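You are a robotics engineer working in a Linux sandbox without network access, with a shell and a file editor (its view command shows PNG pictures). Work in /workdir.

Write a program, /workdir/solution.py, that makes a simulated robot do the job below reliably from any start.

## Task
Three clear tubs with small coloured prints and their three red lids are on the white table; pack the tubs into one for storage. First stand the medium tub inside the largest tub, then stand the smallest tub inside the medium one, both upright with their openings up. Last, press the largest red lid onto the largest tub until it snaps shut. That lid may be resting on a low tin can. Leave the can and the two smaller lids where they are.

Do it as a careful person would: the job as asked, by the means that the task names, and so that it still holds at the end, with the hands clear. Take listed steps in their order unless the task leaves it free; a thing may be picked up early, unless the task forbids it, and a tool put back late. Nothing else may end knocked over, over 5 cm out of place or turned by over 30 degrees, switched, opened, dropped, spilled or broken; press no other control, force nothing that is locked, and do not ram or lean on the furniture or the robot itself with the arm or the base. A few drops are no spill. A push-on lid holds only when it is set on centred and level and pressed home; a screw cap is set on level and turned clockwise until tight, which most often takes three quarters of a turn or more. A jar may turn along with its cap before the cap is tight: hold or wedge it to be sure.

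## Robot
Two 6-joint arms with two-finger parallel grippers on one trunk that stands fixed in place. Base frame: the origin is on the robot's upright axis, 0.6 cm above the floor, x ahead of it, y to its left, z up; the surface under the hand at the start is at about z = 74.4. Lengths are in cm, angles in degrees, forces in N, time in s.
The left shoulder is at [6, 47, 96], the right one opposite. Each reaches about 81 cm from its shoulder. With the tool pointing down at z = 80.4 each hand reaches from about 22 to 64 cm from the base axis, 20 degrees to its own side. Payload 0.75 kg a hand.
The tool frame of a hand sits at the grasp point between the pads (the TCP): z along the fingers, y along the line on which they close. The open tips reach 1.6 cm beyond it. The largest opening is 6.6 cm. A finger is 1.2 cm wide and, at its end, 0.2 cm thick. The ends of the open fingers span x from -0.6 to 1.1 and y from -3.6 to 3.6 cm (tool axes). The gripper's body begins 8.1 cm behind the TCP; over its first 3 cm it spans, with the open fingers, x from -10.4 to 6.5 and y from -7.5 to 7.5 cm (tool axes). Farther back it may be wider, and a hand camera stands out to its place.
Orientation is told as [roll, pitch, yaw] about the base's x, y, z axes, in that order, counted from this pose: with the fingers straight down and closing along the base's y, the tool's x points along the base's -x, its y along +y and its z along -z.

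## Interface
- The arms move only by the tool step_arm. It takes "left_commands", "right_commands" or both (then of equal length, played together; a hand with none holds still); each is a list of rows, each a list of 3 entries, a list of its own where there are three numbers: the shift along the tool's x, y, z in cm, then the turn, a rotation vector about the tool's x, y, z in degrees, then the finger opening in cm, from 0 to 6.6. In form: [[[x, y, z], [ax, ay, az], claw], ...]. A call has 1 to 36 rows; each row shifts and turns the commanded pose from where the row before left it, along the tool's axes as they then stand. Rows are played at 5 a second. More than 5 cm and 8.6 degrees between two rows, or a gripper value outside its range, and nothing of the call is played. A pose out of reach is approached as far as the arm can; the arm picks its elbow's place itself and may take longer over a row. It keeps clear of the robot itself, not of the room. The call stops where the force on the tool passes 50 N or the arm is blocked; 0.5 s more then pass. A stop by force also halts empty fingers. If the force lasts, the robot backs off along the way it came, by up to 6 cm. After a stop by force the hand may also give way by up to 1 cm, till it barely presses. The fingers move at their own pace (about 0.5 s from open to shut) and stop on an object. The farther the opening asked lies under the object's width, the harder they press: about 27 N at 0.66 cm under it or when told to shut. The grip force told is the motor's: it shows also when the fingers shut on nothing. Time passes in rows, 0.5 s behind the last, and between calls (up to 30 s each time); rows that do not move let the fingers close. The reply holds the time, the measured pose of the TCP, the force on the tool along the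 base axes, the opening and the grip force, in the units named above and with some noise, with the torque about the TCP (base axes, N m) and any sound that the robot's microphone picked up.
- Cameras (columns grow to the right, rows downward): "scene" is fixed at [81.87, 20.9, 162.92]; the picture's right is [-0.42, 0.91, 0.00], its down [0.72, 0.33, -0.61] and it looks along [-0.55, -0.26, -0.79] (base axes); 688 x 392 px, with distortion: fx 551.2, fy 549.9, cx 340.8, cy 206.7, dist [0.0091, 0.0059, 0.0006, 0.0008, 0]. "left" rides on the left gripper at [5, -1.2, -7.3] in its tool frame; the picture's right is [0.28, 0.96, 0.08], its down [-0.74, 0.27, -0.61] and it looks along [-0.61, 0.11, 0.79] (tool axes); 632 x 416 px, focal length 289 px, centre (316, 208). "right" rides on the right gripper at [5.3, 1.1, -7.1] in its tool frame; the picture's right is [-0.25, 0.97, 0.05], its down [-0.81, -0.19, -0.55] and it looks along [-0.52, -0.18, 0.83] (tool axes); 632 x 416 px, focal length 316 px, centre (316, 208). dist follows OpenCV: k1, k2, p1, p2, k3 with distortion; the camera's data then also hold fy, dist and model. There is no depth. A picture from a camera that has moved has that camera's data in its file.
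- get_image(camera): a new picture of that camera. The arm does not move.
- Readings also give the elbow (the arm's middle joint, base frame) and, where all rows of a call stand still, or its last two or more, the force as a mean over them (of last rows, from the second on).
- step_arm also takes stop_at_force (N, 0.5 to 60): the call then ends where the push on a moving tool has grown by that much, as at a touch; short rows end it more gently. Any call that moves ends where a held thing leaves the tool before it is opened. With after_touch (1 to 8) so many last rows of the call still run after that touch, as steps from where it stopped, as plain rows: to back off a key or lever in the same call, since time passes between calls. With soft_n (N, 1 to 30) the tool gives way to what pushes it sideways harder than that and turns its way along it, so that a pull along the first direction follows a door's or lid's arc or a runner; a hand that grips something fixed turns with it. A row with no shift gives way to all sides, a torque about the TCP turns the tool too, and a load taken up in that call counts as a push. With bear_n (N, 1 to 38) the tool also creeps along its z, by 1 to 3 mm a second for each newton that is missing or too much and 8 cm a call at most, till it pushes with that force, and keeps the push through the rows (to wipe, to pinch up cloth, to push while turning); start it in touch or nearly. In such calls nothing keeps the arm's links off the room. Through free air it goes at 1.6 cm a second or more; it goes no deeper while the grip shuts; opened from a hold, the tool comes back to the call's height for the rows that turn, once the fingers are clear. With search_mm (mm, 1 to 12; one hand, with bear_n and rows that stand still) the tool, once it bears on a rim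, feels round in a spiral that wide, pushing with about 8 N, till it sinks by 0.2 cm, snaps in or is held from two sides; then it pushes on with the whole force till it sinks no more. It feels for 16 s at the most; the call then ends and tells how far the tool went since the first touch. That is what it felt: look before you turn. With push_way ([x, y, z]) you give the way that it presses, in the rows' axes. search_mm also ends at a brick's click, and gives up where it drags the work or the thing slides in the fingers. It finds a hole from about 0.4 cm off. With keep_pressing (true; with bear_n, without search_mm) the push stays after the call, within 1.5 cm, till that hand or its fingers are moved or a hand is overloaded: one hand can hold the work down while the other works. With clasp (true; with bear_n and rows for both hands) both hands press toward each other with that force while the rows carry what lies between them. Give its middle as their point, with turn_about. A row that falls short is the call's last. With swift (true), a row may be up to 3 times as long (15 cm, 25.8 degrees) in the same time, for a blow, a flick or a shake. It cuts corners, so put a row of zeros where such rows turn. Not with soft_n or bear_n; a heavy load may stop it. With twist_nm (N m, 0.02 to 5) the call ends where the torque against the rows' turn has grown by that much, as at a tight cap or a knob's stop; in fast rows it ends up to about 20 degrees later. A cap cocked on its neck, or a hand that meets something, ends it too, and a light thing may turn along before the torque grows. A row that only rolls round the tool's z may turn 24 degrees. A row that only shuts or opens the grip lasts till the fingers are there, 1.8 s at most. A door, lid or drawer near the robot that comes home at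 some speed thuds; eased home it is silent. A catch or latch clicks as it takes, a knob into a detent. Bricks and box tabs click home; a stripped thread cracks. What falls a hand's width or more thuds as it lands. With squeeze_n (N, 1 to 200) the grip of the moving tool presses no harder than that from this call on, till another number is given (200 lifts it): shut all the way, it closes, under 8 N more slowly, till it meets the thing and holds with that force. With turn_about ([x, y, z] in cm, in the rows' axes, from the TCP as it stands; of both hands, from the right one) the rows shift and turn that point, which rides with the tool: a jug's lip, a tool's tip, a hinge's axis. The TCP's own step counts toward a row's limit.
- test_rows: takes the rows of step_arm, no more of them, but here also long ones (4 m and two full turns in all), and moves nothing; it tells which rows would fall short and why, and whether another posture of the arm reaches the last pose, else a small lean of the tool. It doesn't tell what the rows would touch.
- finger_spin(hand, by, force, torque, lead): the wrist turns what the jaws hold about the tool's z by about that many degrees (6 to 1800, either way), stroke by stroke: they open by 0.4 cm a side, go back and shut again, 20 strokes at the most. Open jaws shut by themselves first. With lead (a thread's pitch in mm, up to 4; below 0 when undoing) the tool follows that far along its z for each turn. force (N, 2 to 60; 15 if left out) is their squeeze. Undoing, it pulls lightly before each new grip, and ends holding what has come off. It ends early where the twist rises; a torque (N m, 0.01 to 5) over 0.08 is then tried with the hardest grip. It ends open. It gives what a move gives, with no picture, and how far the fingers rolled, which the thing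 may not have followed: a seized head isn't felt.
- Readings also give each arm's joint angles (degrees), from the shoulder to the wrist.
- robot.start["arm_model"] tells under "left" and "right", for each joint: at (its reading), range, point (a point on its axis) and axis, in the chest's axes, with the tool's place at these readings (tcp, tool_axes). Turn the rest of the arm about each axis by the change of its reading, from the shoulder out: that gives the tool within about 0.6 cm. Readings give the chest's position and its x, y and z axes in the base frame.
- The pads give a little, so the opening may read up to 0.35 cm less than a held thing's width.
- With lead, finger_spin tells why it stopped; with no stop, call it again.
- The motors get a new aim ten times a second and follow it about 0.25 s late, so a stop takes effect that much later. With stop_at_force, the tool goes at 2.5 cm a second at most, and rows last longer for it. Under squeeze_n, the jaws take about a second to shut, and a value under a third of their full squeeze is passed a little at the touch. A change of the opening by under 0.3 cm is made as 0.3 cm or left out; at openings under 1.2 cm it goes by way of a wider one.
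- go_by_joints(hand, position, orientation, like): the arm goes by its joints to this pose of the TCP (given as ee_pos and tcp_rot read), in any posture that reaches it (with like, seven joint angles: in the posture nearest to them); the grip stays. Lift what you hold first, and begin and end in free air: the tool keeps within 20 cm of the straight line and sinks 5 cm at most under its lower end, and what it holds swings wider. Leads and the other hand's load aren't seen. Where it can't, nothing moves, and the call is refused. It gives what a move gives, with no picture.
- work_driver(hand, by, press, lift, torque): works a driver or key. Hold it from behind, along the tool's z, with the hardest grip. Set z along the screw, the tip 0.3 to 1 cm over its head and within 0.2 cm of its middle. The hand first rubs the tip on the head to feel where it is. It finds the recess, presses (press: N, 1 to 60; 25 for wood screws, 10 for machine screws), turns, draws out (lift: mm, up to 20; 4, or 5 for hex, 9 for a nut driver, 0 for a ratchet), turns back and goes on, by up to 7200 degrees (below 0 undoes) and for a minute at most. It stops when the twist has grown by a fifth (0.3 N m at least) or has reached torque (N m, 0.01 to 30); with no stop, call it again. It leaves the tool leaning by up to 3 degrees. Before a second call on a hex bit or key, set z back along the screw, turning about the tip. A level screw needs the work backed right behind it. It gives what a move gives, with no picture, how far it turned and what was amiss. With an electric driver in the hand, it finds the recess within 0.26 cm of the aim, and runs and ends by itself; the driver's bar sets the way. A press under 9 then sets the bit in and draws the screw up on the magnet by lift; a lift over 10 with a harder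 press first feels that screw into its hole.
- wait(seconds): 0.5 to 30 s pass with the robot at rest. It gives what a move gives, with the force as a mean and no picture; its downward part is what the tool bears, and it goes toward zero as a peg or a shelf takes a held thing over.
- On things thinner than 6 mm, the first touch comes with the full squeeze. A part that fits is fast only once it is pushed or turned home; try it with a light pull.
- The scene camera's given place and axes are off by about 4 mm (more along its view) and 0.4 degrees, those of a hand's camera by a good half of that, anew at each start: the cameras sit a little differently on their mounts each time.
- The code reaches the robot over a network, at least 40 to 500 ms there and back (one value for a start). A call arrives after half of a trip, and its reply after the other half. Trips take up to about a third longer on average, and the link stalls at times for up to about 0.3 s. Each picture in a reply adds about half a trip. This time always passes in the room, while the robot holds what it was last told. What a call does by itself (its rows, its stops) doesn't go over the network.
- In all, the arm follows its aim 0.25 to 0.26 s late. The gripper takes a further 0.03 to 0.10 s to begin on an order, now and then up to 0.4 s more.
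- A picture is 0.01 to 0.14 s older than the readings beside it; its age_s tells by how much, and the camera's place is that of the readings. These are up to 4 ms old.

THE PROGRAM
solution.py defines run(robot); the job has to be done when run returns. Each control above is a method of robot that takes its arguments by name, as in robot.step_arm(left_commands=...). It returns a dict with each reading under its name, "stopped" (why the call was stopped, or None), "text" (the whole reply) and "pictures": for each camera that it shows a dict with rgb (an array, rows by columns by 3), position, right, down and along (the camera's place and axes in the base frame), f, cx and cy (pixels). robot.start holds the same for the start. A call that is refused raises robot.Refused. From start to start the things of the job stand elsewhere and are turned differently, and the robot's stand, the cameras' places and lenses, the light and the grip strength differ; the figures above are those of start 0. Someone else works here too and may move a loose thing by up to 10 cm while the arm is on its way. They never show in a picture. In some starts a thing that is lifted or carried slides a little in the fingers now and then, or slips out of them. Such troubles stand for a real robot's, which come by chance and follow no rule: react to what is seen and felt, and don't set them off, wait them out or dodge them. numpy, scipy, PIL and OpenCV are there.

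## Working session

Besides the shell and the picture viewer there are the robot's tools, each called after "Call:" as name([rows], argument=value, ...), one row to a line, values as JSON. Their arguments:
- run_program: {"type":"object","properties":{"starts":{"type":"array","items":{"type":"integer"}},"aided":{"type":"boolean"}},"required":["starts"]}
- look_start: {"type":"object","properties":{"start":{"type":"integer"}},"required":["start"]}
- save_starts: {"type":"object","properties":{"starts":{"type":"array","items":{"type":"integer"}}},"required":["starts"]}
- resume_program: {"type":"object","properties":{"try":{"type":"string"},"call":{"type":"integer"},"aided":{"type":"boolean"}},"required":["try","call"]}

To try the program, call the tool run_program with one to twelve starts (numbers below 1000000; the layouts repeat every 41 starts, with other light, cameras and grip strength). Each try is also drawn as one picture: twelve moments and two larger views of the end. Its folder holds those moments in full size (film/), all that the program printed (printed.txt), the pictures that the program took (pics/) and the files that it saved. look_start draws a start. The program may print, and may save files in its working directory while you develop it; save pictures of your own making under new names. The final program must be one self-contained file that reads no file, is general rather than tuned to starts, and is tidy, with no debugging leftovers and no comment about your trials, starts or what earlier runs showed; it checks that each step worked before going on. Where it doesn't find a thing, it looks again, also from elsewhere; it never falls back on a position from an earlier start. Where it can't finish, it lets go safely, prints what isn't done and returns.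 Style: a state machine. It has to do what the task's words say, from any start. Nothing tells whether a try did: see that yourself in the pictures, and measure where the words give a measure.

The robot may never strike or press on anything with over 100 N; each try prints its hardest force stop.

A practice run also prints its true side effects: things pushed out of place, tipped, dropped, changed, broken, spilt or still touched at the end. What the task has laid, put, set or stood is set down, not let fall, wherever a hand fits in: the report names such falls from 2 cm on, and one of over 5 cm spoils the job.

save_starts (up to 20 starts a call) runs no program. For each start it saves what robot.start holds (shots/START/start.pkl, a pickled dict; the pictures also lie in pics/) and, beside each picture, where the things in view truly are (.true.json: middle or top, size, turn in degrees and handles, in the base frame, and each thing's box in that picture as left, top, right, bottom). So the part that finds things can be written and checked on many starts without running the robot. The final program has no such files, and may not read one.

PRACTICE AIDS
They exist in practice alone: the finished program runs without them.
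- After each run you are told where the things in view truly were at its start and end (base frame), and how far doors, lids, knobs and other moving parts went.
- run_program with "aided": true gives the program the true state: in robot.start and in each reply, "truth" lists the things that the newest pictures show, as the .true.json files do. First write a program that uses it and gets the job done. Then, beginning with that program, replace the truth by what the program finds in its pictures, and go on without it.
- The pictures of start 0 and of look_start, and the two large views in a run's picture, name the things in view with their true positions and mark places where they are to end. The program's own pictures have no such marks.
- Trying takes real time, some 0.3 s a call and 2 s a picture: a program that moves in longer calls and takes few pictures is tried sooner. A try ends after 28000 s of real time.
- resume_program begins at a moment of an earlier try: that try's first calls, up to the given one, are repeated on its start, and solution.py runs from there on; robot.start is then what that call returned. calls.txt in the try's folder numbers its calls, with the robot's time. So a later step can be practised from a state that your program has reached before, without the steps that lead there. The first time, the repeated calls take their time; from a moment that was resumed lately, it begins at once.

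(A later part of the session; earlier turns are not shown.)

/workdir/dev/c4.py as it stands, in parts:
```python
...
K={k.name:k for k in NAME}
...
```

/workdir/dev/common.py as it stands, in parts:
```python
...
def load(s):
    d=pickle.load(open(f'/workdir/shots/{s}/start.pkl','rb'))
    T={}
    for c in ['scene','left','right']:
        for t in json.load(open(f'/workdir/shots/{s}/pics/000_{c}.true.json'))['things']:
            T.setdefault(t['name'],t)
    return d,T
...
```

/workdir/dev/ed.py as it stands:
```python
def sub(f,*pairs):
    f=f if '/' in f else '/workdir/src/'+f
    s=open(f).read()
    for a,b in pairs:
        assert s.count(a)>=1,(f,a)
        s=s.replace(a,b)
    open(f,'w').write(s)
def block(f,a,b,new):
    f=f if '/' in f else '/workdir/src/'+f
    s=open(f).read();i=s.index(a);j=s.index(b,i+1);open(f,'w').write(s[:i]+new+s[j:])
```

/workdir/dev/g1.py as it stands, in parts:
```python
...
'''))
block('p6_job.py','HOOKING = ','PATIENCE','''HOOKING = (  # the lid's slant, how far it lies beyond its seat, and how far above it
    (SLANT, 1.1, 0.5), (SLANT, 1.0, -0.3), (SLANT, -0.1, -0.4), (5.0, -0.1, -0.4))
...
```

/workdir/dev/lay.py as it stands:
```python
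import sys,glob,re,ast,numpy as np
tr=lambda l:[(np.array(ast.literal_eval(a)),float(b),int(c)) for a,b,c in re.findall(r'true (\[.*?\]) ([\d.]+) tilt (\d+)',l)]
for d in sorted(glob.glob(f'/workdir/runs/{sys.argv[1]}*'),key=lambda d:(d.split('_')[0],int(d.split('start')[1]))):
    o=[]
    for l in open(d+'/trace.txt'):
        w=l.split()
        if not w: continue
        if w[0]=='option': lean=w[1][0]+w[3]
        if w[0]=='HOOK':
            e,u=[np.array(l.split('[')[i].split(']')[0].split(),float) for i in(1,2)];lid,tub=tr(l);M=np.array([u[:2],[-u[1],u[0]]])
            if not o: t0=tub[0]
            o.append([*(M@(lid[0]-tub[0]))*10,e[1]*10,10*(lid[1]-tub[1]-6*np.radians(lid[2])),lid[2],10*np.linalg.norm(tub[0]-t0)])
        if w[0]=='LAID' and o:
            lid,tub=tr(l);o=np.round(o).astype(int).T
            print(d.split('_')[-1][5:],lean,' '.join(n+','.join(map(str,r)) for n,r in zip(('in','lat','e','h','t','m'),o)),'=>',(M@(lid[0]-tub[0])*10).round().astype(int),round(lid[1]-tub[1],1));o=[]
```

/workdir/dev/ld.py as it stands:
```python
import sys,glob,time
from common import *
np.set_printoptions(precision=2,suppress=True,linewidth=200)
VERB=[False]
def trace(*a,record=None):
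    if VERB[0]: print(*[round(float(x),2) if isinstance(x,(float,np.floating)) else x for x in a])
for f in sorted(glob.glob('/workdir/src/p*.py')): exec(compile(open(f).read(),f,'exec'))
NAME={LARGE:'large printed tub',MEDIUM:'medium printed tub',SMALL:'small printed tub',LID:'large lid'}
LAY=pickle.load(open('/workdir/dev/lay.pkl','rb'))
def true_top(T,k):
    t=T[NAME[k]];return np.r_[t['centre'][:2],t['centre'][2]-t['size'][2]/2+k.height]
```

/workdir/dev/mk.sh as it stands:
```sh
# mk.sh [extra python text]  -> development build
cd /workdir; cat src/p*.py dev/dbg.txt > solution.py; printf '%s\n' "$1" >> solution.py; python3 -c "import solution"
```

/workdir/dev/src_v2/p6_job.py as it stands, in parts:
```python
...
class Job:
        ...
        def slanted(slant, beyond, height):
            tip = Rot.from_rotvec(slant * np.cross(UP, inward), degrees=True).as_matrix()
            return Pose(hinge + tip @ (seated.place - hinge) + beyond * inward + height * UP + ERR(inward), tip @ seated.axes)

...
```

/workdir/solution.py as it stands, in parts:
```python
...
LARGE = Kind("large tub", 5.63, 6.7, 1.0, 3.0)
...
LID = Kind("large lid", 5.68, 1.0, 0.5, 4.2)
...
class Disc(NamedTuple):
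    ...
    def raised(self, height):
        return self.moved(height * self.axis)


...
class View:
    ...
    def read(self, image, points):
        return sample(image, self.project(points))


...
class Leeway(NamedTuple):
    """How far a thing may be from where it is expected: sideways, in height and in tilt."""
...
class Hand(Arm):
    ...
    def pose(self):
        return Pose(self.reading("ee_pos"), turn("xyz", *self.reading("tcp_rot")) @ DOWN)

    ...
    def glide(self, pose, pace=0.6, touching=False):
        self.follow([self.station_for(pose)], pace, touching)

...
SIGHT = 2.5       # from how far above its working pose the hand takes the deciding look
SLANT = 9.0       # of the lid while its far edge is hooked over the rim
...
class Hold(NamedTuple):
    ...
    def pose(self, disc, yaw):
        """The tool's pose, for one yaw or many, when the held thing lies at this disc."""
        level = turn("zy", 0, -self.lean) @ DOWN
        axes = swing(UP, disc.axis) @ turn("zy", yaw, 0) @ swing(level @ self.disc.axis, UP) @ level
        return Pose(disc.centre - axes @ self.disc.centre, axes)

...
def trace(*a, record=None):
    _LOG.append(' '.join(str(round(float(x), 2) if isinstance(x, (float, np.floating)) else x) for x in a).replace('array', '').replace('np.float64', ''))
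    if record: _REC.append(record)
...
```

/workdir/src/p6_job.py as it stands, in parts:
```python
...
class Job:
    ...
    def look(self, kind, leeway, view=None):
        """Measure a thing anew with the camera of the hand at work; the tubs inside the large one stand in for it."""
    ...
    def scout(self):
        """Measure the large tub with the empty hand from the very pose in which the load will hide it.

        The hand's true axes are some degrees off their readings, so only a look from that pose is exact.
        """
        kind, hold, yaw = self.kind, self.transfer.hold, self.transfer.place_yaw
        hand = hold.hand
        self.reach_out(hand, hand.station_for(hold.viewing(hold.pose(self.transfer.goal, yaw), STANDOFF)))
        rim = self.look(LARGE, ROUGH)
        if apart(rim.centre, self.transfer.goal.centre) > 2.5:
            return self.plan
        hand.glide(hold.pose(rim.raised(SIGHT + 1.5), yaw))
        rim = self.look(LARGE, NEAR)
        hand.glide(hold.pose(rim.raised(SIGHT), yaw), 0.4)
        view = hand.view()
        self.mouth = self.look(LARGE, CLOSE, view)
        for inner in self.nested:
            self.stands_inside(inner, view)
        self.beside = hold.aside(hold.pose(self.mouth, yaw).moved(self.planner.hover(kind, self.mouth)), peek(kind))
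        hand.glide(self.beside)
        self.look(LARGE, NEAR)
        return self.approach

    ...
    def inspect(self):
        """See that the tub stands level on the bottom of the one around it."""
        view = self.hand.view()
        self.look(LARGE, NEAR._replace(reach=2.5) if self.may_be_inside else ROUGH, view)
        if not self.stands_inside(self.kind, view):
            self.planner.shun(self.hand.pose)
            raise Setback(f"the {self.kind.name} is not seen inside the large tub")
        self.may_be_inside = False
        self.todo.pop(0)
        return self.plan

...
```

```bash
cd /workdir; grep -n -B16 "SETBACK" runs/028_start22/trace.txt | grep -v "  move" | cut -c1-130; grep -B9 "INNER" runs/028_start23/trace.txt | cut -c1-130; cd dev;  python3 c4.py 0.55 4 028_start22:6,7,11,12 028_start23:20,30 028_start26:34,41
```

```text
31-  view 5
32-   cand [0.68 1.07 0.96] [ 0.2  -3.04] score 0.72 stray 1.41 vote 0.49
33-   cand [0.78 0.99 0.63] [0.8 2. ] score 0.54 stray 1.02 vote 0.3
34-   found 0.52
35-  saw large tub [49.58 -1.03 81.79] [-4.89  2.63] | true [49.3, -2.1] 81.8 tilt 0
37-  view 6
38-   cand [-0.07 -0.09 -0.12] [-0.22 -0.1 ] score 0.78 stray 0.32 vote 0.52
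39-   cand [-0.07 -0.08 -0.13] [-0.28 -0.05] score 0.79 stray 0.34 vote 0.34
40-   found 0.78
41-  saw large tub [49.51 -1.11 81.66] [-5.17  2.57] | true [49.3, -2.1] 81.8 tilt 0
43-  view 7
44-   cand [-0.77 -2.03  0.63] [ 0.78 -0.25] score 0.27 stray 0.78 vote 0.19
45-   cand [-0.47 -1.84  0.14] [ 0.42 -0.83] score 0.27 stray 0.28 vote 0.13
46-   found 0.26
47:SETBACK scout the large tub is not seen where it was
--
69-  view 10
70-   cand [ 0.32 -0.87 -0.84] [-2.14  2.48] score 0.97 stray 1.44 vote 0.41
71-   found 0.76
72-  saw large tub [49.47 -2.06 81.36] [-3.69  5.74] | true [49.3, -2.1] 81.8 tilt 0
74-  view 11
75-   cand [-0.31  0.3   0.01] [0.04 0.37] score 0.97 stray 0.24 vote 0.33
76-   found 0.96
77-  saw large tub [49.16 -1.76 81.36] [-3.65  6.11] | true [49.3, -2.1] 81.8 tilt 0
79-  view 12
80-   cand [1.4  0.08 0.24] [ 2.91 -4.25] score 0.45 stray 1.32 vote 0.28
81-   cand [ 1.57 -0.38 -0.13] [3.91 4.41] score 0.37 stray 1.5 vote 0.19
82-   cand [1.01 0.38 0.62] [-0.34 -1.11] score 0.31 stray 0.78 vote 0.18
83-   found 0.27
84:SETBACK scout the large tub is not seen where it was
   cand [-0.56  1.21 -0.  ] [ 0.53 -0.04] score 0.29 stray 0.27 vote 0.13
   cand [-0.15  1.12  0.03] [0.12 0.06] score 0.46 stray 0.07 vote 0.12
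   cand [-0.88 -0.9  -0.18] [-0.1   0.49] score 0.39 stray 0.35 vote 0.11
   cand [-0.19  0.41  0.08] [-0.33 -0.58] score 0.3 stray 0.38 vote 0.11
   found 0.46
   cand [ 0.39  0.26 -0.1 ] [1.51 0.56] score 0.74 stray 0.86 vote 0.38
   cand [ 0.39  0.26 -0.1 ] [1.5  0.56] score 0.73 stray 0.86 vote 0.35
   cand [-0.12  0.25  0.32] [2.13 1.49] score 0.61 stray 1.53 vote 0.31
   found 0.67
  INNER medium tub True
```

View /workdir/dev/t.png

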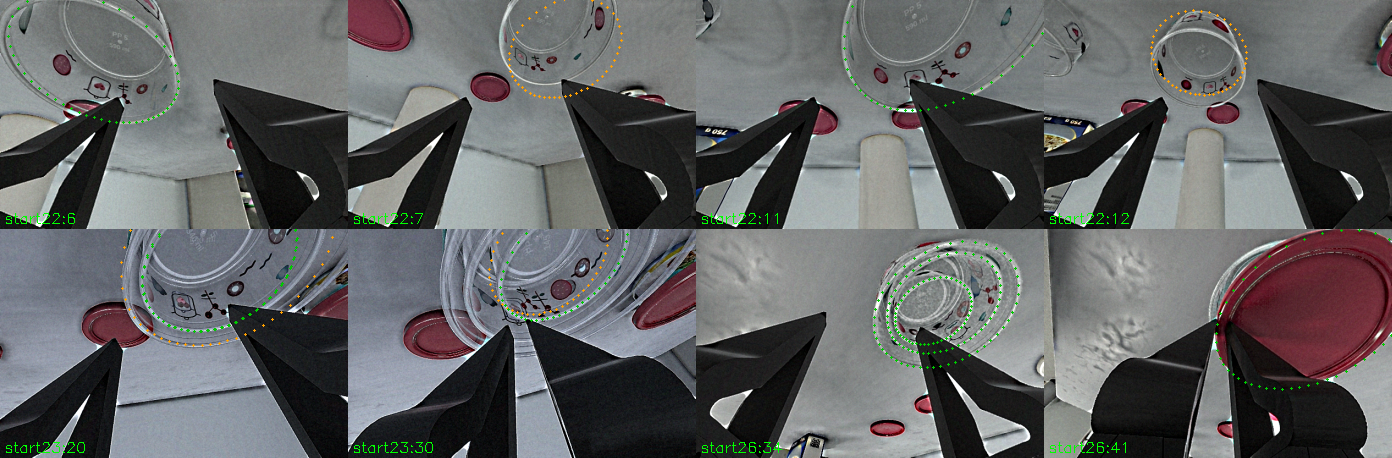

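```bash
cd /workdir; grep "camera shift" runs/028_start26/trace.txt; awk '/view 32/,/view 43/' runs/028_start26/trace.txt | grep -v "found\|route" | cut -c1-125; cd dev; python3 c4.py 1 2 028_start26:34,41
```

```text
camera shift [ 0.21 -0.04  0.01] 0.17
camera shift [0.26 0.32 0.1 ] 0.28
  view 32
   cand [-1.58 -0.72 -0.96] [1.74 4.28] score 0.94 stray 1.05 vote 0.84
   cand [-1.58 -0.72 -0.96] [1.73 4.31] score 1.0 stray 1.05 vote 0.53
  saw large tub [41.47 11.86 81.58] [1.73 4.31] | true [42.4, 12.9] 81.3 tilt 0
  move left [37.42  8.5  87.28] err [-0.03  0.1   0.2 ] lag [-0.11  0.01 -1.02 -0.29 -0.39 -0.09] way [-1.  1. -1. -1. -1. -1
  view 33
   cand [ 0.03  0.82 -0.49] [0.21 0.14] score 0.84 stray 0.53 vote 0.63
  saw large tub [41.5  12.68 81.09] [1.94 4.45] | true [42.4, 12.9] 81.3 tilt 0
  move left [37.6   9.16 85.24] err [0.15 0.04 0.12] lag [ 0.08 -0.16  0.09 -0.22 -0.23 -0.08] way [ 1.  1.  1. -1. -1.  1.] 
  view 34
   cand [0.17 0.17 0.06] [-0.54 -0.1 ] score 0.69 stray 0.34 vote 0.71
  saw large tub [41.67 12.84 81.15] [1.4  4.35] | true [42.4, 12.9] 81.3 tilt 0
   cand [-0.07  0.36 -0.06] [ 0.07 -0.57] score 0.83 stray 0.16 vote 0.79
  inside medium tub (([-0.07,  0.36, -0.06]), (0.5748662800314502)) | true [42.3, 13.3] 80.4 tilt 0
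   cand [ 0.29 -0.26 -0.09] [-0.34 -0.31] score 0.91 stray 0.23 vote 0.81
  inside small tub (([ 0.29, -0.26, -0.09]), (0.46124623435739437)) | true [42.6, 12.6] 79.5 tilt 0
  move left [42.86 17.03 87.13] err [ 0.07 -0.05  0.02] lag [ 0.14 -2.7   0.33  0.2  -0.01  0.2 ] way [ 1. -1.  1.  1.  1.  1
  view 35
   cand [ 0.61 -0.4   0.85] [0.1  0.73] score 0.81 stray 1.04 vote 0.59
   cand [ 1.1  -0.75  0.38] [1.83 1.68] score 0.66 stray 0.77 vote 0.43
   cand [ 1.41 -0.96 -0.73] [-4.91  0.38] score 0.57 stray 1.66 vote 0.39
  saw large tub [42.27 12.45 82.  ] [1.5  5.08] | true [42.4, 12.9] 81.3 tilt 0
STATE approach 124.2
  move left [38.13 33.33 89.79] err [-0.04  0.02  0.19] lag [ 0.27 -1.57  0.02 -0.07 -0.38  0.18] way [ 1. -1.  1.  1. -1. -1
  view 36
   cand [ 0.3  -0.06  0.66] [1.73 4.26] score 0.97 stray 0.67 vote 0.66
  saw large lid [42.27 32.38 79.16] [1.73 4.26] | true [42.5, 33.2] 79.1 tilt 0
  move left [39.3  30.11 86.67] err [-0.11 -0.13  0.14] lag [ 0.12  0.22 -1.15 -0.18 -0.07  0.41] way [-1.  1. -1. -1. -1.  1
  view 37
   cand [-0.1   0.31 -0.11] [-0.25  0.04] score 0.98 stray 0.12 vote 0.63
  saw large lid [42.18 32.69 79.05] [1.48 4.29] | true [42.5, 33.2] 79.1 tilt 0
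  move left [39.64 27.9  83.2 ] err [-0.03 -0.02  0.11] lag [ 0.03  0.07 -0.97 -0.33 -0.31  0.07] way [-1.  1. -1. -1. -1. -1
  view 38
   cand [-0.12  0.38 -0.19] [ 0.19 -0.33] score 1.0 stray 0.47 vote 0.54
  saw large lid [42.05 33.07 78.86] [1.67 3.97] | true [42.5, 33.2] 79.1 tilt 0
STATE grasp 131.4
  move left [39.65 28.26 80.4 ] err [ 0.09 -0.02  0.22] lag [ 0.16  0.34 -0.18 -0.09  0.09  0.05] way [ 1.  1.  1. -1. -1.  1
  touch [ 0.09 -0.03  0.04]
  grip 0.0 [39.66 28.23 80.43] w 0.76 22.3
  move left [39.68 28.2  87.16] err [ 0.12 -0.08  0.03] lag [-0.03 -2.25 -0.53  0.28 -0.08 -0.46] way [-0. -1. -1.  1.  1. -1
  view 39
   cand [-0.19  0.14  0.05] [-0.15 -0.62] score 0.99 stray 0.16 vote 0.27
  held (([ 0.23,  0.02, -0.05]), ([-0.18, -0.61,  0.  ])) | true [42.5, 33.3] 85.9 tilt 1
STATE carry 139.4
  move left [42.8  17.1  87.05] err [ 0.01  0.02 -0.06] lag [-0.08 -0.14 -0.98  0.12  0.31  0.14] way [-1.  1. -1.  1.  1.  1
  view 40
   cand [-0.16  0.14  0.04] [-0.42 -0.56] score 1.0 stray 0.19 vote 0.28
  held (([ 0.21, -0.03, -0.05]), ([-0.16, -0.68,  0.  ])) | true [47.2, 20.9] 85.8 tilt 1
   cand [0.07 0.13 0.11] [ 1.7  -0.38] score 0.82 stray 0.46 vote 0.35
   cand [ 0.14  0.07 -0.26] [-1.42 -2.48] score 0.75 stray 0.78 vote 0.29
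   cand [0.07 0.13 0.11] [ 1.72 -0.35] score 0.81 stray 0.46 vote 0.24
   cand [0.07 0.13 0.11] [ 1.76 -0.4 ] score 0.83 stray 0.48 vote 0.21
  saw large tub [42.34 12.58 82.11] [3.26 4.67] | true [42.4, 12.9] 81.3 tilt 0
  SHIFT 0.15
STATE lay_lid 141.7
  move left [39.16 10.41 86.52] err [-0.02 -0.04 -0.17] lag [-0.01 -0.36 -0.85 -0.19  0.25  0.03] way [-1.  1. -1. -1.  1. -1
  view 41
   cand [-0.14  0.17  0.06] [-0.22 -0.27] score 0.99 stray 0.15 vote 0.26
  held (([ 0.22, -0.01, -0.06]), ([-0.07, -0.35,  0.  ])) | true [43.2, 14.1] 84.1 tilt 9
  move left [38.87 10.28 85.5 ] err [ 0.05  0.08 -0.15] lag [-0.14 -0.27 -0.1   0.05 -0.01 -0.04] way [-1.  1.  1.  1. -1. -1
  view 42
  HOOK 9.0 1.1 [ 0.09  0.03 -0.15] [ 0.74  0.67 -0.  ] | true [42.9, 14.0] 83.2 tilt 8 | true [42.4, 12.9] 81.3 tilt 0
  move left [38.75 10.15 84.79] err [ 0.    0.02 -0.06] lag [-0.01 -0.18 -0.05 -0.36 -0.07  0.53] way [-1.  1.  1. -1. -1.  1
  view 43
```

View /workdir/dev/t.png

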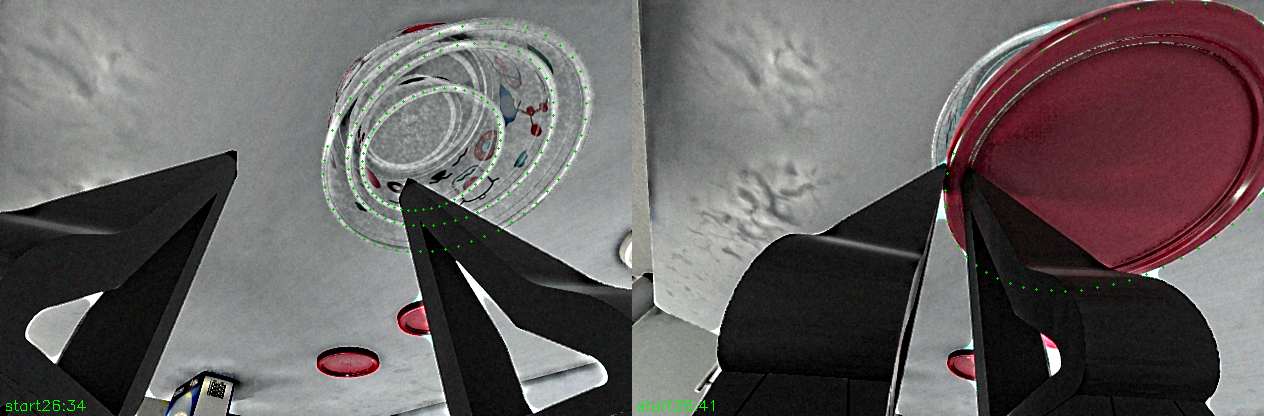

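```bash
cd /workdir/dev; cat > g2.py <<'E'
from ed import *
block('p6_job.py','ROUGH = ','HOOKING','''ROUGH = Leeway(4.5, 1.6, 8.0)   # for a thing that was last seen from elsewhere
WIDE = Leeway(3.0, 1.4, 4.0)    # ... from a hand's width away
NEAR = Leeway(1.8, 0.9, 4.0)    # ... from a little farther off
CLOSE = Leeway(1.0, 0.4, 2.0)   # ... from almost here
STILL = Leeway(0.3, 0.25, 1.5)  # ... a moment ago
''')
sub('p6_job.py',
('''        hand.glide(hold.pose(rim.raised(SIGHT + 1.5), yaw))
        rim = self.look(LARGE, NEAR)
        hand.glide(hold.pose(rim.raised(SIGHT), yaw), 0.4)
''','''        slant = SLANT * (kind is LID)
        hand.glide(hold.slanted(hold.pose(rim.raised(SIGHT + 1.5), yaw), slant))
        rim = self.look(LARGE, NEAR)
        hand.glide(hold.slanted(hold.pose(rim.raised(SIGHT), yaw), slant), 0.4)
'''),
('''        hand.glide(self.beside)
        self.look(LARGE, NEAR)''','''        hand.glide(self.beside)
        self.look(LARGE, WIDE)'''),
("NEAR._replace(reach=2.5) if","WIDE if"))
E
python3 g2.py; cat > final.py <<'E'
import glob,re,ast
s=''.join(open(f).read() for f in sorted(glob.glob('/workdir/src/p*.py')))
s=''.join(l for l in s.splitlines(True) if not l.lstrip().startswith('trace('))
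assert 'trace' not in s and 'TRUE' not in s
ast.parse(s);open('/workdir/solution.py','w').write(s);print(len(s.splitlines()),'lines; longest',max(map(len,s.splitlines())))
E
python3 final.py; cd ..; sh dev/mk.sh 'PATIENCE=7'
```

```text
1436 lines; longest 131
```

Call:
run_program(starts=[29,30,31,32,33,34,35,36,37,38,39,40], aided=true)

```text
start 29: the program ran to its end; ended at 209 s after 148 calls; force stops 0; side effects: none; picture: runs/029_start29/film.png
truly, at the start (base frame, cm): medium printed tub middle [60.2, -7.4, 78.5], turned 102.0 degrees; tub large top [60.8, 17.8, 76.0], turned 176.0 degrees; small printed tub middle [34.4, -11.7, 77.9], turned -118.0 degrees; tub medium top [60.2, -7.4, 76.0], turned 102.0 degrees; large printed tub middle [60.8, 17.8, 79.1], turned 176.0 degrees; large lid middle [40.5, 20.7, 79.7], turned -116.0 degrees; can of tuna middle [40.5, 20.7, 77.6], turned -116.0 degrees; washing-up liquid pump middle [63.4, 37.9, 93.6], slid to -0.0 (shut 0.0, open 1.3); washing-up liquid middle [62.8, 39.0, 83.1], turned 27.0 degrees
truly, at the end (base frame, cm): medium printed tub middle [61.0, 18.1, 78.8], turned 146.0 degrees; tub large top [60.8, 18.1, 76.0], turned 176.0 degrees; large printed tub middle [60.8, 18.1, 79.1], turned 176.0 degrees; washing-up liquid pump middle [63.4, 37.9, 93.6], slid to -0.0 (shut 0.0, open 1.3); kitchen scale middle [29.6, 70.5, 76.6], turned -88.0 degrees; can of tuna middle [40.5, 20.7, 77.6], turned -116.0 degrees; washing-up liquid middle [62.8, 39.0, 83.1], turned 27.0 degrees
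truly, parts that move: washing-up liquid pump slides from 0 (shut) to 13 (open) mm: -0 at the start, -0 to -0 on the way, -0 at the end
grasp: the right arm stopped in row 8 (right hand): the held thing left the tool; the commanded pose is now the measured one
approach: the medium tub is not seen where it was
Done: the tubs are nested and the lid is snapped on.

start 30: the program ran to its end; ended at 210 s after 130 calls; force stops 0; side effects: none; picture: runs/029_start30/film.png
truly, at the start (base frame, cm): medium printed tub middle [52.3, -36.0, 77.4], turned -2.0 degrees; tub large top [43.6, -5.7, 74.9], turned -96.0 degrees; small printed tub middle [26.7, -16.1, 76.8], turned 127.0 degrees; tub medium top [52.3, -36.0, 74.9], turned -2.0 degrees; large printed tub middle [43.6, -5.7, 78.0], turned -96.0 degrees; large lid middle [55.6, 23.6, 78.6], turned -106.0 degrees; can of tuna middle [55.6, 23.6, 76.5], turned -106.0 degrees; small lid middle [64.1, -17.7, 75.1], turned -119.0 degrees; porridge oats box middle [52.6, -55.8, 85.6], turned -81.0 degrees; medium lid middle [65.3, -34.8, 75.1], turned -124.0 degrees
truly, at the end (base frame, cm): medium printed tub middle [43.7, -5.9, 77.7], turned 26.0 degrees; small printed tub middle [43.4, -5.3, 77.4], turned 47.0 degrees; large printed tub middle [43.3, -5.7, 78.0], turned -96.0 degrees; porridge oats box middle [52.6, -55.8, 85.6], turned -81.0 degrees
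Done: the tubs are nested and the lid is snapped on.

start 31: the program ran to its end; ended at 223 s after 126 calls; force stops 0; side effects: none; picture: runs/029_start31/film.png
truly, at the start (base frame, cm): medium printed tub middle [46.5, -30.7, 78.1], turned 85.0 degrees; tub large top [40.9, 2.1, 75.6], turned 10.0 degrees; small printed tub middle [31.3, -18.0, 77.5], turned 70.0 degrees; tub medium top [46.5, -30.7, 75.6], turned 85.0 degrees; large printed tub middle [40.9, 2.1, 78.7], turned 10.0 degrees; large lid middle [45.2, 30.4, 79.3], turned -141.0 degrees; can of tuna middle [45.2, 30.4, 77.2], turned -141.0 degrees; washing-up liquid pump middle [67.3, 9.3, 93.2], slid to -0.0 (shut 0.0, open 1.3); washing-up liquid middle [66.5, 8.3, 82.7], turned 140.0 degrees; small lid middle [62.2, -8.0, 75.8], turned -118.0 degrees
truly, at the end (base frame, cm): medium printed tub middle [41.1, 2.4, 78.4], turned 146.0 degrees; small printed tub middle [41.4, 1.7, 78.1], turned 166.0 degrees; large printed tub middle [40.6, 2.3, 78.7], turned 10.0 degrees; porridge oats box middle [46.1, -49.6, 86.5], turned -7.0 degrees; can of tuna middle [45.2, 30.3, 77.2], turned -141.0 degrees
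truly, parts that move: washing-up liquid pump slides from 0 (shut) to 13 (open) mm: -0 at the start, -0 to -0 on the way, -0 at the end; kitchen scale tare button slides from 0 (shut) to 2 (open) mm: -0 at the start, -0 to -0 on the way, -0 at the end
Done: the tubs are nested and the lid is snapped on.

start 32: the program ran to its end; ended at 200 s after 145 calls; force stops 0; side effects: none; picture: runs/029_start32/film.png
truly, at the start (base frame, cm): medium printed tub middle [63.3, 71.7, 78.6], turned 115.0 degrees; tub large top [47.9, 78.6, 76.1], turned -154.0 degrees; small printed tub middle [26.2, 68.5, 78.0], turned -76.0 degrees; tub medium top [63.3, 71.7, 76.1], turned 115.0 degrees; large printed tub middle [47.9, 78.6, 79.2], turned -154.0 degrees; porridge oats box middle [69.3, 41.9, 86.9], turned 71.0 degrees
truly, at the end (base frame, cm): medium printed tub middle [47.8, 78.6, 78.9], turned 141.0 degrees; large printed tub middle [48.1, 78.4, 79.2], turned -152.0 degrees; large lid middle [48.1, 78.4, 82.4], turned -63.0 degrees
truly, parts that move: kitchen scale tare button slides from 0 (shut) to 2 (open) mm: -0 at the start, -0 to -0 on the way, -0 at the end
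approach: the medium tub is not seen where it was
Done: the tubs are nested and the lid is snapped on.

start 33: the program ran to its end; ended at 195 s after 128 calls; force stops 0; side effects: none; picture: runs/029_start33/film.png
truly, at the start (base frame, cm): medium printed tub middle [44.8, -7.8, 78.4], turned 106.0 degrees; tub large top [44.2, 11.2, 75.9], turned -86.0 degrees; small printed tub middle [28.3, 3.9, 77.8], turned 143.0 degrees; tub medium top [44.8, -7.8, 75.9], turned 106.0 degrees; large printed tub middle [44.2, 11.2, 79.0], turned -86.0 degrees; large lid middle [41.5, 31.0, 79.5], turned -28.0 degrees; small lid middle [61.6, 3.0, 76.1], turned -75.0 degrees; medium lid middle [62.3, -16.1, 76.1], turned -33.0 degrees; kitchen roll middle [68.8, 15.2, 87.1], turned 173.0 degrees
truly, at the end (base frame, cm): medium printed tub middle [43.8, 11.0, 78.7], turned 157.0 degrees; large printed tub middle [43.7, 11.3, 79.0], turned -85.0 degrees; porridge oats box middle [53.4, -53.1, 85.6], turned -35.0 degrees; can of tuna middle [41.5, 31.0, 77.5], turned -28.0 degrees
Done: the tubs are nested and the lid is snapped on.

start 34: the program ran to its end; ended at 193 s after 128 calls; force stops 0; side effects: none; picture: runs/029_start34/film.png
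truly, at the start (base frame, cm): medium printed tub middle [47.8, -10.9, 77.8], turned -81.0 degrees; tub large top [43.1, 12.8, 75.3], turned 86.0 degrees; small printed tub middle [24.0, -4.9, 77.2], turned -72.0 degrees; tub medium top [47.8, -10.9, 75.3], turned -81.0 degrees; large printed tub middle [43.1, 12.8, 78.4], turned 86.0 degrees; large lid middle [45.7, 29.2, 78.9], turned -106.0 degrees; kitchen roll middle [62.8, 29.1, 86.5], turned -116.0 degrees; can of tuna middle [45.7, 29.2, 76.9], turned -106.0 degrees; small lid middle [60.8, 0.2, 75.4], turned -143.0 degrees; medium lid middle [62.2, -19.8, 75.4], turned -59.0 degrees
truly, at the end (base frame, cm): medium printed tub middle [42.9, 12.2, 78.1], turned -40.0 degrees; small printed tub middle [42.6, 11.6, 77.8], turned -31.0 degrees; large printed tub middle [42.9, 12.7, 78.4], turned 86.0 degrees; porridge oats box middle [46.1, -51.6, 85.0], turned -29.0 degrees; kitchen scale middle [29.0, 65.9, 75.9], turned -131.0 degrees; kitchen scale tare button middle [18.9, 67.4, 76.9], slid to -0.0 (shut 0.0, open 0.2); can of tuna middle [45.7, 29.2, 76.9], turned -106.0 degrees; kitchen roll middle [62.8, 29.1, 86.5], turned -116.0 degrees
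truly, parts that move: kitchen scale tare button slides from 0 (shut) to 2 (open) mm: -0 at the start, -0 to -0 on the way, -0 at the end
Done: the tubs are nested and the lid is snapped on.

start 35: the program ran to its end; ended at 257 s after 151 calls; force stops 0; side effects: none; picture: runs/029_start35/film.png
truly, at the start (base frame, cm): medium printed tub middle [44.8, -33.3, 77.4], turned 127.0 degrees; tub large top [47.2, -1.3, 74.9], turned 9.0 degrees; small printed tub middle [26.9, -4.4, 76.8], turned 113.0 degrees; tub medium top [44.8, -33.3, 74.9], turned 127.0 degrees; large printed tub middle [47.2, -1.3, 78.0], turned 9.0 degrees; large lid middle [51.1, 23.4, 78.5], turned -89.0 degrees; can of tuna middle [51.1, 23.4, 76.5], turned -89.0 degrees; washing-up liquid pump middle [41.0, -58.7, 92.5], slid to -0.0 (shut 0.0, open 1.3); small lid middle [63.8, -13.9, 75.0], turned -137.0 degrees; funnel middle [70.2, 3.7, 80.8], turned -67.0 degrees; medium lid middle [66.4, -33.3, 75.0], turned -42.0 degrees; porridge oats box middle [55.7, -56.4, 85.9], turned -62.0 degrees; washing-up liquid middle [39.9, -59.2, 81.9], turned 115.0 degrees
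truly, at the end (base frame, cm): medium printed tub middle [46.9, -1.6, 77.7], turned 176.0 degrees; tub large top [46.7, -1.2, 74.9], turned 9.0 degrees; small printed tub middle [46.9, -1.3, 77.4], turned 37.0 degrees; tub medium top [46.9, -1.6, 75.2], turned 176.0 degrees; large printed tub middle [46.7, -1.2, 78.0], turned 9.0 degrees; washing-up liquid pump middle [41.0, -58.7, 92.5], slid to -0.0 (shut 0.0, open 1.3); washing-up liquid middle [39.9, -59.2, 81.9], turned 115.0 degrees; porridge oats box middle [55.7, -56.4, 85.9], turned -62.0 degrees; kitchen roll middle [68.5, -52.9, 86.1], turned -3.0 degrees
truly, parts that move: washing-up liquid pump slides from 0 (shut) to 13 (open) mm: -0 at the start, -0 to -0 on the way, -0 at the end; kitchen scale tare button slides from 0 (shut) to 2 (open) mm: -0 at the start, -0 to -0 on the way, -0 at the end
approach: the medium tub is not seen where it was
Done: the tubs are nested and the lid is snapped on.

start 36: the program ran to its end; ended at 258 s after 152 calls; force stops 1, the hardest at 50 N; side effects: none; picture: runs/029_start36/film.png
truly, at the start (base frame, cm): medium printed tub middle [50.2, -12.0, 76.9], turned 162.0 degrees; tub large top [48.3, 4.1, 74.4], turned 130.0 degrees; small printed tub middle [23.4, -8.8, 76.3], turned -12.0 degrees; tub medium top [50.2, -12.0, 74.4], turned 162.0 degrees; large printed tub middle [48.3, 4.1, 77.5], turned 130.0 degrees; large lid middle [52.5, 20.5, 78.0], turned -102.0 degrees; can of tuna middle [52.5, 20.5, 76.0], turned -102.0 degrees; kitchen scale tare button middle [30.1, 50.0, 76.0], slid to -0.0 (shut 0.0, open 0.2)
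truly, at the end (base frame, cm): medium printed tub middle [47.6, 4.7, 77.2], turned -153.0 degrees; large printed tub middle [47.3, 5.0, 77.5], turned 138.0 degrees; kitchen scale tare button middle [30.1, 50.0, 76.0], slid to -0.0 (shut 0.0, open 0.2); kitchen scale middle [33.5, 59.6, 75.0], turned -52.0 degrees
truly, parts that move: kitchen scale tare button slides from 0 (shut) to 2 (open) mm: -0 at the start, -0 to -0 on the way, -0 at the end
press: the lid does not snap
Done: the tubs are nested and the lid is snapped on.

start 37: the program ran to its end; ended at 207 s after 149 calls; force stops 1, the hardest at 50 N; side effects: none; picture: runs/029_start37/film.png
truly, at the start (base frame, cm): medium printed tub middle [39.9, -28.6, 78.1], turned 10.0 degrees; tub large top [44.2, 4.5, 75.6], turned -128.0 degrees; small printed tub middle [24.4, -3.5, 77.5], turned -4.0 degrees; tub medium top [39.9, -28.6, 75.6], turned 10.0 degrees; large printed tub middle [44.2, 4.5, 78.7], turned -128.0 degrees; large lid middle [49.5, 24.7, 79.3], turned -61.0 degrees; can of tuna middle [49.5, 24.7, 77.2], turned -61.0 degrees; kitchen roll middle [68.7, 19.6, 86.8], turned 78.0 degrees; small lid middle [60.7, -9.0, 75.8], turned -104.0 degrees; washing-up liquid pump middle [55.2, -42.4, 93.2], slid to -0.0 (shut 0.0, open 1.3); washing-up liquid middle [54.4, -41.4, 82.7], turned 37.0 degrees; medium lid middle [60.6, -28.9, 75.8], turned -86.0 degrees
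truly, at the end (base frame, cm): large printed tub middle [44.7, 2.1, 78.7], turned -124.0 degrees; porridge oats box middle [46.8, -54.7, 86.0], turned -75.0 degrees; washing-up liquid pump middle [55.2, -42.4, 93.2], slid to -0.0 (shut 0.0, open 1.3); kitchen scale tare button middle [29.2, 63.7, 77.3], slid to -0.0 (shut 0.0, open 0.2); washing-up liquid middle [54.4, -41.4, 82.7], turned 37.0 degrees; kitchen scale middle [39.0, 66.2, 76.2], turned -108.0 degrees; can of tuna middle [49.4, 24.7, 77.2], turned -61.0 degrees
truly, parts that move: washing-up liquid pump slides from 0 (shut) to 13 (open) mm: -0 at the start, -0 to -0 on the way, -0 at the end; kitchen scale tare button slides from 0 (shut) to 2 (open) mm: -0 at the start, -0 to -0 on the way, -0 at the end
press: the lid does not snap
Done: the tubs are nested and the lid is snapped on.

start 38: the program ran to its end; ended at 344 s after 268 calls; force stops 2, the hardest at 55 N; side effects: none; picture: runs/029_start38/film.png
truly, at the start (base frame, cm): medium printed tub middle [40.9, -35.1, 78.1], turned 56.0 degrees; tub large top [44.1, -13.3, 75.6], turned 78.0 degrees; small printed tub middle [23.3, -22.5, 77.5], turned -156.0 degrees; tub medium top [40.9, -35.1, 75.6], turned 56.0 degrees; large printed tub middle [44.1, -13.3, 78.7], turned 78.0 degrees; large lid middle [45.6, 11.1, 79.3], turned -100.0 degrees; can of tuna middle [45.6, 11.1, 77.2], turned -100.0 degrees; porridge oats box middle [40.3, -58.1, 86.1], turned -97.0 degrees; washing-up liquid pump middle [58.7, -55.8, 93.2], slid to -0.0 (shut 0.0, open 1.3); kitchen roll middle [70.4, 0.5, 86.8], turned -161.0 degrees; small lid middle [60.7, -16.3, 75.8], turned -131.0 degrees; medium lid middle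 [59.0, -36.3, 75.8], turned -102.0 degrees; washing-up liquid middle [58.0, -56.7, 82.6], turned 140.0 degrees
truly, at the end (base frame, cm): medium printed tub middle [44.8, -13.4, 78.4], turned 75.0 degrees; tub large top [44.6, -13.3, 75.6], turned 79.0 degrees; small printed tub middle [44.7, -14.0, 78.1], turned -153.0 degrees; tub medium top [44.8, -13.4, 75.9], turned 75.0 degrees; large printed tub middle [44.6, -13.3, 78.7], turned 79.0 degrees; porridge oats box middle [40.3, -58.1, 86.1], turned -97.0 degrees; washing-up liquid pump middle [58.7, -55.8, 93.2], slid to -0.0 (shut 0.0, open 1.3); kitchen scale middle [38.7, 63.0, 76.2], turned -95.0 degrees; washing-up liquid middle [58.0, -56.7, 82.6], turned 140.0 degrees; medium lid middle [59.0, -36.3, 75.8], turned -102.0 degrees
truly, parts that move: washing-up liquid pump slides from 0 (shut) to 13 (open) mm: -0 at the start, -0 to -0 on the way, -0 at the end
press: the lid does not snap
press: the lid does not snap
press: the lid does not snap
Done: the tubs are nested and the lid is snapped on.

start 39: the program ran to its end; ended at 271 s after 164 calls; force stops 0; side effects: none; picture: runs/029_start39/film.png
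truly, at the start (base frame, cm): medium printed tub middle [70.0, -22.0, 78.3], turned 68.0 degrees; tub large top [53.1, -0.6, 75.8], turned 105.0 degrees; small printed tub middle [37.3, -5.9, 77.7], turned 70.0 degrees; tub medium top [70.0, -22.0, 75.8], turned 68.0 degrees; large printed tub middle [53.1, -0.6, 78.9], turned 105.0 degrees; porridge oats box middle [60.4, -49.9, 86.1], turned -56.0 degrees
truly, at the end (base frame, cm): medium printed tub middle [52.9, 0.0, 78.6], turned 115.0 degrees; large printed tub middle [52.8, -0.4, 78.9], turned 105.0 degrees; kitchen scale tare button middle [36.1, 57.5, 77.4], slid to -0.0 (shut 0.0, open 0.2); porridge oats box middle [60.4, -49.9, 86.1], turned -56.0 degrees; kitchen scale middle [39.8, 67.0, 76.4], turned -54.0 degrees; can of tuna middle [57.4, 28.5, 77.4], turned -65.0 degrees
truly, parts that move: kitchen scale tare button slides from 0 (shut) to 2 (open) mm: -0 at the start, -0 to -0 on the way, -0 at the end
approach: the small tub is not seen where it was
scout: the large tub is not seen where it was
approach: the small tub is not seen where it was
Done: the tubs are nested and the lid is snapped on.

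start 40: the program ran to its end; ended at 229 s after 152 calls; force stops 0; side effects: none; picture: runs/029_start40/film.png
truly, at the start (base frame, cm): medium printed tub middle [62.3, -21.1, 77.6], turned 32.0 degrees; tub large top [44.2, 5.1, 75.1], turned 111.0 degrees; small printed tub middle [35.8, -8.3, 77.0], turned 8.0 degrees; tub medium top [62.3, -21.1, 75.1], turned 32.0 degrees; large printed tub middle [44.2, 5.1, 78.2], turned 111.0 degrees; porridge oats box middle [63.3, -52.2, 85.3], turned -111.0 degrees; large lid middle [43.3, 22.0, 78.8], turned -104.0 degrees; can of tuna middle [43.3, 22.0, 76.7], turned -104.0 degrees
truly, at the end (base frame, cm): medium printed tub middle [44.2, 5.2, 77.9], turned 58.0 degrees; tub large top [43.7, 5.1, 75.1], turned 109.0 degrees; small printed tub middle [44.8, 4.8, 77.6], turned 4.0 degrees; large printed tub middle [43.7, 5.1, 78.2], turned 109.0 degrees; kitchen scale middle [25.0, 64.5, 75.7], turned -37.0 degrees; porridge oats box middle [63.3, -52.2, 85.3], turned -111.0 degrees; can of tuna middle [43.3, 22.0, 76.7], turned -104.0 degrees
truly, parts that move: kitchen scale tare button slides from 0 (shut) to 2 (open) mm: -0 at the start, -0 to -0 on the way, -0 at the end
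approach: the medium tub is not seen where it was
Done: the tubs are nested and the lid is snapped on.
```

```bash
cd /workdir; python3 dev/sm.py 029; python3 dev/lay.py 029
```

```text
029_start29 |r-31(5.7) !!6:grasp right arm stopped in row 8 (right hand): held thing left tool!! |r-31(5.7) !!10:approach medium tub is not seen where it was!! |l-43(3.0) |l-25(1.9) |l-31(1.5) LAID@56(0.0,0.1,0.8,t0) F10:snap1 => Done: th
029_start30 |r0(0.0) |r0(0.3) |l-31(1.5) LAID@48(0.0,0.0,0.8,t0) F26:snap1 => Done: th
029_start31 |r10(0.4) |r-18(0.9) |l0(0.3) LAID@48(0.0,0.0,0.8,t0) F14:snap1 => Done: th
029_start32 |l-25(0.9) !!9:approach medium tub is not seen where it was!! |l0(0.0) |l0(0.1) |l-10(0.3) LAID@55(0.0,0.1,0.8,t0) F26:snap1 => Done: th
029_start33 |l-31(1.5) |l0(0.1) |l-10(0.2) LAID@48(0.1,0.1,0.9,t1) F26:snap1 => Done: th
029_start34 |l-43(3.3) |l-25(5.3) |l0(0.8) LAID@48(0.0,0.0,0.7,t0) F22:snap1 => Done: th
029_start35 |r18(0.9) !!9:approach medium tub is not seen where it was!! |r18(1.5) stays@23:FT |r18(1.0) |l-31(1.4) LAID@57(-0.1,0.0,0.9,t2) F22:snap1 => Done: th
029_start36 |r-37(1.9) |l10(1.1) |l-25(1.0) LAID@48(-0.3,-0.2,0.9,t2) F32:snap0 !!51:press lid does not snap!! NUDGED@54(0.0,0.0,0.5,t0) F26:snap1 => Done: th
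029_start37 |r-31(1.4) |l10(0.5) |l10(0.3) LAID@48(-0.2,0.2,1.0,t2) F32:snap0 !!51:press lid does not snap!! NUDGED@54(0.0,0.0,0.5,t0) F14:snap1 => Done: th
029_start38 |r0(0.0) |r-10(0.3) stays@30:FT stays@32:FT stays@34:FT stays@36:FT |r-37(2.5) LAID@54(0.3,0.2,1.0,t2) F40:snap0 !!57:press lid does not snap!! NUDGED@60(0.4,0.3,1.0,t2) F32:snap0 !!61:press lid does not snap!! |r0(4.3) put_down |r0(0.0) LAID@85(0.2,-0.3,1.0,t2) F32:snap0 !!88:press lid does not snap!! NUDGED@91(0.0,0.1,0.5,t0) F22:snap1 => Done: th
029_start39 |r-37(4.0) |r-37(2.2) !!22:approach small tub is not seen where it was!! inm@24F !!24:scout large tub is not seen where it was!! |r-31(2.8) !!32:approach small tub is not seen where it was!! |l-37(4.1) |l-37(2.4) LAID@64(-0.1,-0.2,0.9,t2) F10:snap1 => Done: th
029_start40 |r-31(1.4) !!10:approach medium tub is not seen where it was!! |r25(1.6) stays@24:FT |l-25(0.9) |l-25(0.9) LAID@58(0.1,0.0,0.8,t0) F18:snap1 => Done: th
29 l-31 in11,9,1,-1 lat-1,-1,0,0 e-1,-1,0,-1 h14,10,7,8 t8,6,6,2 m0,0,2,2 => [-1  0] 0.8
30 l-31 in12,11,0,0 lat-2,-2,-1,0 e-1,-1,0,0 h20,12,16,11 t5,5,3,3 m0,0,0,0 => [0 0] 0.8
31 l0 in11,10,1,1 lat1,1,1,1 e0,0,0,-1 h14,7,8,7 t8,8,8,4 m0,0,2,2 => [0 0] 0.8
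32 l-10 in10,8,1,1 lat-1,0,1,0 e-2,0,0,0 h17,7,7,10 t8,8,7,2 m0,0,3,3 => [1 0] 0.8
33 l-10 in9,8,1,1 lat-1,-1,0,0 e-1,-2,0,0 h16,6,7,8 t8,8,7,2 m0,0,4,4 => [1 0] 0.9
34 l0 in10,8,0,-1 lat-1,0,0,0 e0,0,1,1 h16,7,8,10 t7,7,6,2 m0,0,2,2 => [0 0] 0.7
35 l-31 in10,10,3,1 lat0,-2,-3,-2 e0,-1,-1,0 h14,6,7,8 t8,8,7,2 m0,0,3,3 => [ 0 -1] 0.9
36 l-25 in10,11,1,2 lat-1,-2,-2,-3 e0,-1,1,0 h15,6,7,7 t8,8,7,3 m0,0,2,3 => [ 2 -3] 0.9
37 l10 in8,8,0,-1 lat3,3,1,3 e1,1,1,2 h14,7,11,11 t9,9,7,2 m0,0,2,2 => [-1  3] 1.0
38 r-37 in11,10,2,3 lat-1,0,0,-2 e0,0,0,-1 h16,8,8,8 t8,8,7,3 m0,0,3,3 => [ 3 -2] 1.0
38 r0 in10,9,2,2 lat-2,-1,0,0 e-1,0,1,1 h14,7,8,13 t8,8,8,0 m0,0,4,4 => [4 0] 1.0
39 l-37 in11,11,2,3 lat-1,-1,0,0 e0,0,0,0 h14,6,6,7 t8,8,7,3 m0,0,2,3 => [2 0] 0.9
40 l-25 in10,9,-1,0 lat0,0,0,0 e0,0,0,0 h17,7,10,10 t7,7,6,2 m0,0,1,2 => [0 1] 0.8
```

```bash
cd /workdir; grep "LAID\|AFTER\|NUDGED\|  low\|  press" runs/029_start37/trace.txt | cut -c1-120; grep "NUDGED\|AFTER" runs/029_start3[68]/trace.txt runs/028_start2[56]/trace.txt | cut -c6-130; grep "stays" runs/029_start38/trace.txt | cut -c1-120; cat > dev/ns.py <<'E'
from c4 import *
# failed looks: was the thing really elsewhere?
for d in sorted(glob.glob(f'/workdir/runs/{sys.argv[1]}*')):
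    R=[r for r in pickle.load(open(d+'/rec.pkl','rb')) if r[0]=='see'];n=0
    for l in open(d+'/trace.txt'):
        if l.startswith('  view'): n=int(l.split()[1])
        if l.startswith('   found'): sc=l.split()[1]
        if 'SETBACK' in l and 'not seen' in l:
            for r in R:
                if r[1]==n and r[2] in l and r[6] is None and r[4]:
                    T=r[7];print(d.split('/')[-1],n,l.split()[1],r[2],sc,(true_top(T,K[r[2]])-r[3][0]).round(1) if NAME[K[r[2]]] in T else '');break
E
cd dev; python3 ns.py 028; python3 ns.py 029; python3 c4.py 0.55 4 029_start39:22,24,32 029_start29:10 029_start38:29,30 029_start35:22,23
```

```text
  low [ 0.13 -0.    0.01] None | true [44.3, 4.6] 82.1 tilt 0
  low [ 0.03 -0.02 -0.02] None | true [44.4, 4.2] 82.0 tilt 0
  LAID | true [44.0, 4.3] 83.0 tilt 2 | true [44.2, 4.1] 82.0 tilt 0
  press 6 [ 0.01  0.   -0.05] [-1.6  1.9 12. ] False
  press 10 [ 0.06  0.01 -0.07] [-4.8  5.1 17.9] False
  press 14 [ 0.07  0.01 -0.08] [-0.6  0.4 21.1] False
  press 18 [ 0.07  0.01 -0.09] [ 1.4 -1.9 26.6] False
  press 22 [ 0.09  0.01 -0.11] [ 11.8 -12.4  35.3] False
  press 26 [ 0.1   0.03 -0.12] [ 0.2 -0.4 39.2] False
  press 32 [ 0.1   0.04 -0.12] [ 2.2 -3.2 44.6] False
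  AFTER | true [43.9, 4.3] 83.0 tilt 2 | true [44.2, 4.1] 82.0 tilt 0 0
  NUDGED | true [44.8, 1.9] 82.5 tilt 0 | true [44.8, 1.9] 82.0 tilt 0
  press 6 [-0.09  0.16 -0.03] [ 2.8 -5.9  2.7] False
  press 10 [-0.1   0.21 -0.09] [-1.   0.1  6.8] False
  press 14 [-0.08  0.24 -0.13] [ 12.7 -16.4  16.1] True
  AFTER | true [44.7, 2.1] 82.4 tilt 0 | true [44.7, 2.1] 82.0 tilt 0 1
029_start36/trace.txt:  AFTER | true [47.7, 4.7] 81.7 tilt 2 | true [48.1, 4.9] 80.8 tilt 0 0
029_start36/trace.txt:  NUDGED | true [47.4, 4.7] 81.3 tilt 0 | true [47.4, 4.7] 80.8 tilt 0
029_start36/trace.txt:  AFTER | true [47.3, 5.0] 81.1 tilt 0 | true [47.3, 5.0] 80.8 tilt 0 1
029_start38/trace.txt:  AFTER | true [44.2, -13.6] 83.0 tilt 2 | true [43.9, -13.8] 82.0 tilt 0 0
029_start38/trace.txt:  NUDGED | true [43.8, -13.5] 83.0 tilt 2 | true [43.4, -13.8] 82.0 tilt 0
029_start38/trace.txt:  AFTER | true [43.8, -13.5] 83.0 tilt 2 | true [43.4, -13.8] 82.0 tilt 0 0
029_start38/trace.txt:  AFTER | true [43.4, -13.8] 83.0 tilt 2 | true [43.3, -13.4] 82.0 tilt 0 0
029_start38/trace.txt:  NUDGED | true [44.7, -13.2] 82.5 tilt 0 | true [44.7, -13.3] 82.0 tilt 0
029_start38/trace.txt:  AFTER | true [44.6, -13.3] 82.4 tilt 0 | true [44.6, -13.3] 82.0 tilt 0 1
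028_start25/trace.txt:  AFTER | true [58.7, 20.7] 82.6 tilt 2 | true [59.0, 20.7] 81.6 tilt 0 0
028_start25/trace.txt:  NUDGED | true [59.4, 20.0] 82.1 tilt 0 | true [59.4, 20.0] 81.6 tilt 0
028_start25/trace.txt:  AFTER | true [59.3, 20.1] 82.0 tilt 0 | true [59.3, 20.1] 81.6 tilt 0 1
028_start26/trace.txt:  AFTER | true [41.8, 13.2] 82.3 tilt 2 | true [41.6, 12.9] 81.3 tilt 0 0
028_start26/trace.txt:  NUDGED | true [41.8, 13.3] 81.8 tilt 0 | true [41.8, 13.3] 81.3 tilt 0
028_start26/trace.txt:  AFTER | true [41.6, 13.7] 81.7 tilt 0 | true [41.6, 13.7] 81.3 tilt 0 1
  stays [ 0.08 -0.22 -0.06] 1 follows True | true [44.3, -13.5] 81.1 tilt 0
  stays [-0.2  -0.07  0.66] None follows True | true [44.5, -13.5] 82.4 tilt 5
  stays [-0.49 -0.23  0.18] None follows True | true [44.3, -13.6] 82.4 tilt 5
  stays [-0.29 -0.19  0.27] None follows True | true [44.3, -13.6] 82.4 tilt 5
  stays [-0.53 -0.32  0.16] None follows True | true [44.2, -13.7] 82.2 tilt 9
  stays [0.14 0.14 0.04] 1 follows True | true [44.3, -13.5] 83.0 tilt 2
  stays [0.15 0.12 0.2 ] 1 follows True | true [33.2, -27.9] 76.3 tilt 0
  stays [ 0.12 -0.28  0.03] 1 follows True | true [43.5, -13.8] 83.0 tilt 2
028_start19 24 approach small tub 0 [-0.3 -9.2 -1.1]
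028_start21 24 approach small tub 0 [-3.7 -8.2 -0.3]
028_start22 7 scout large tub 0.26 [-0.2 -1.   0.1]
028_start22 12 scout large tub 0.27 [ 0.1 -0.3  0.4]
029_start29 10 approach medium tub 0.16 [-4.7  7.  -0.2]
029_start32 9 approach medium tub 0.16 [-6.6 -4.1 -0.5]
029_start35 9 approach medium tub 0.18 [ 4.6 -5.2 -0.4]
029_start39 22 approach small tub 0.44 [1.5 0.1 0.5]
029_start39 24 scout large tub 0.36 [-1.  -0.  -2.2]
029_start39 32 approach small tub 0.1 [-7.2  2.4 -1.8]
029_start40 10 approach medium tub 0.18 [-1.2 -5.5  0.1]
```

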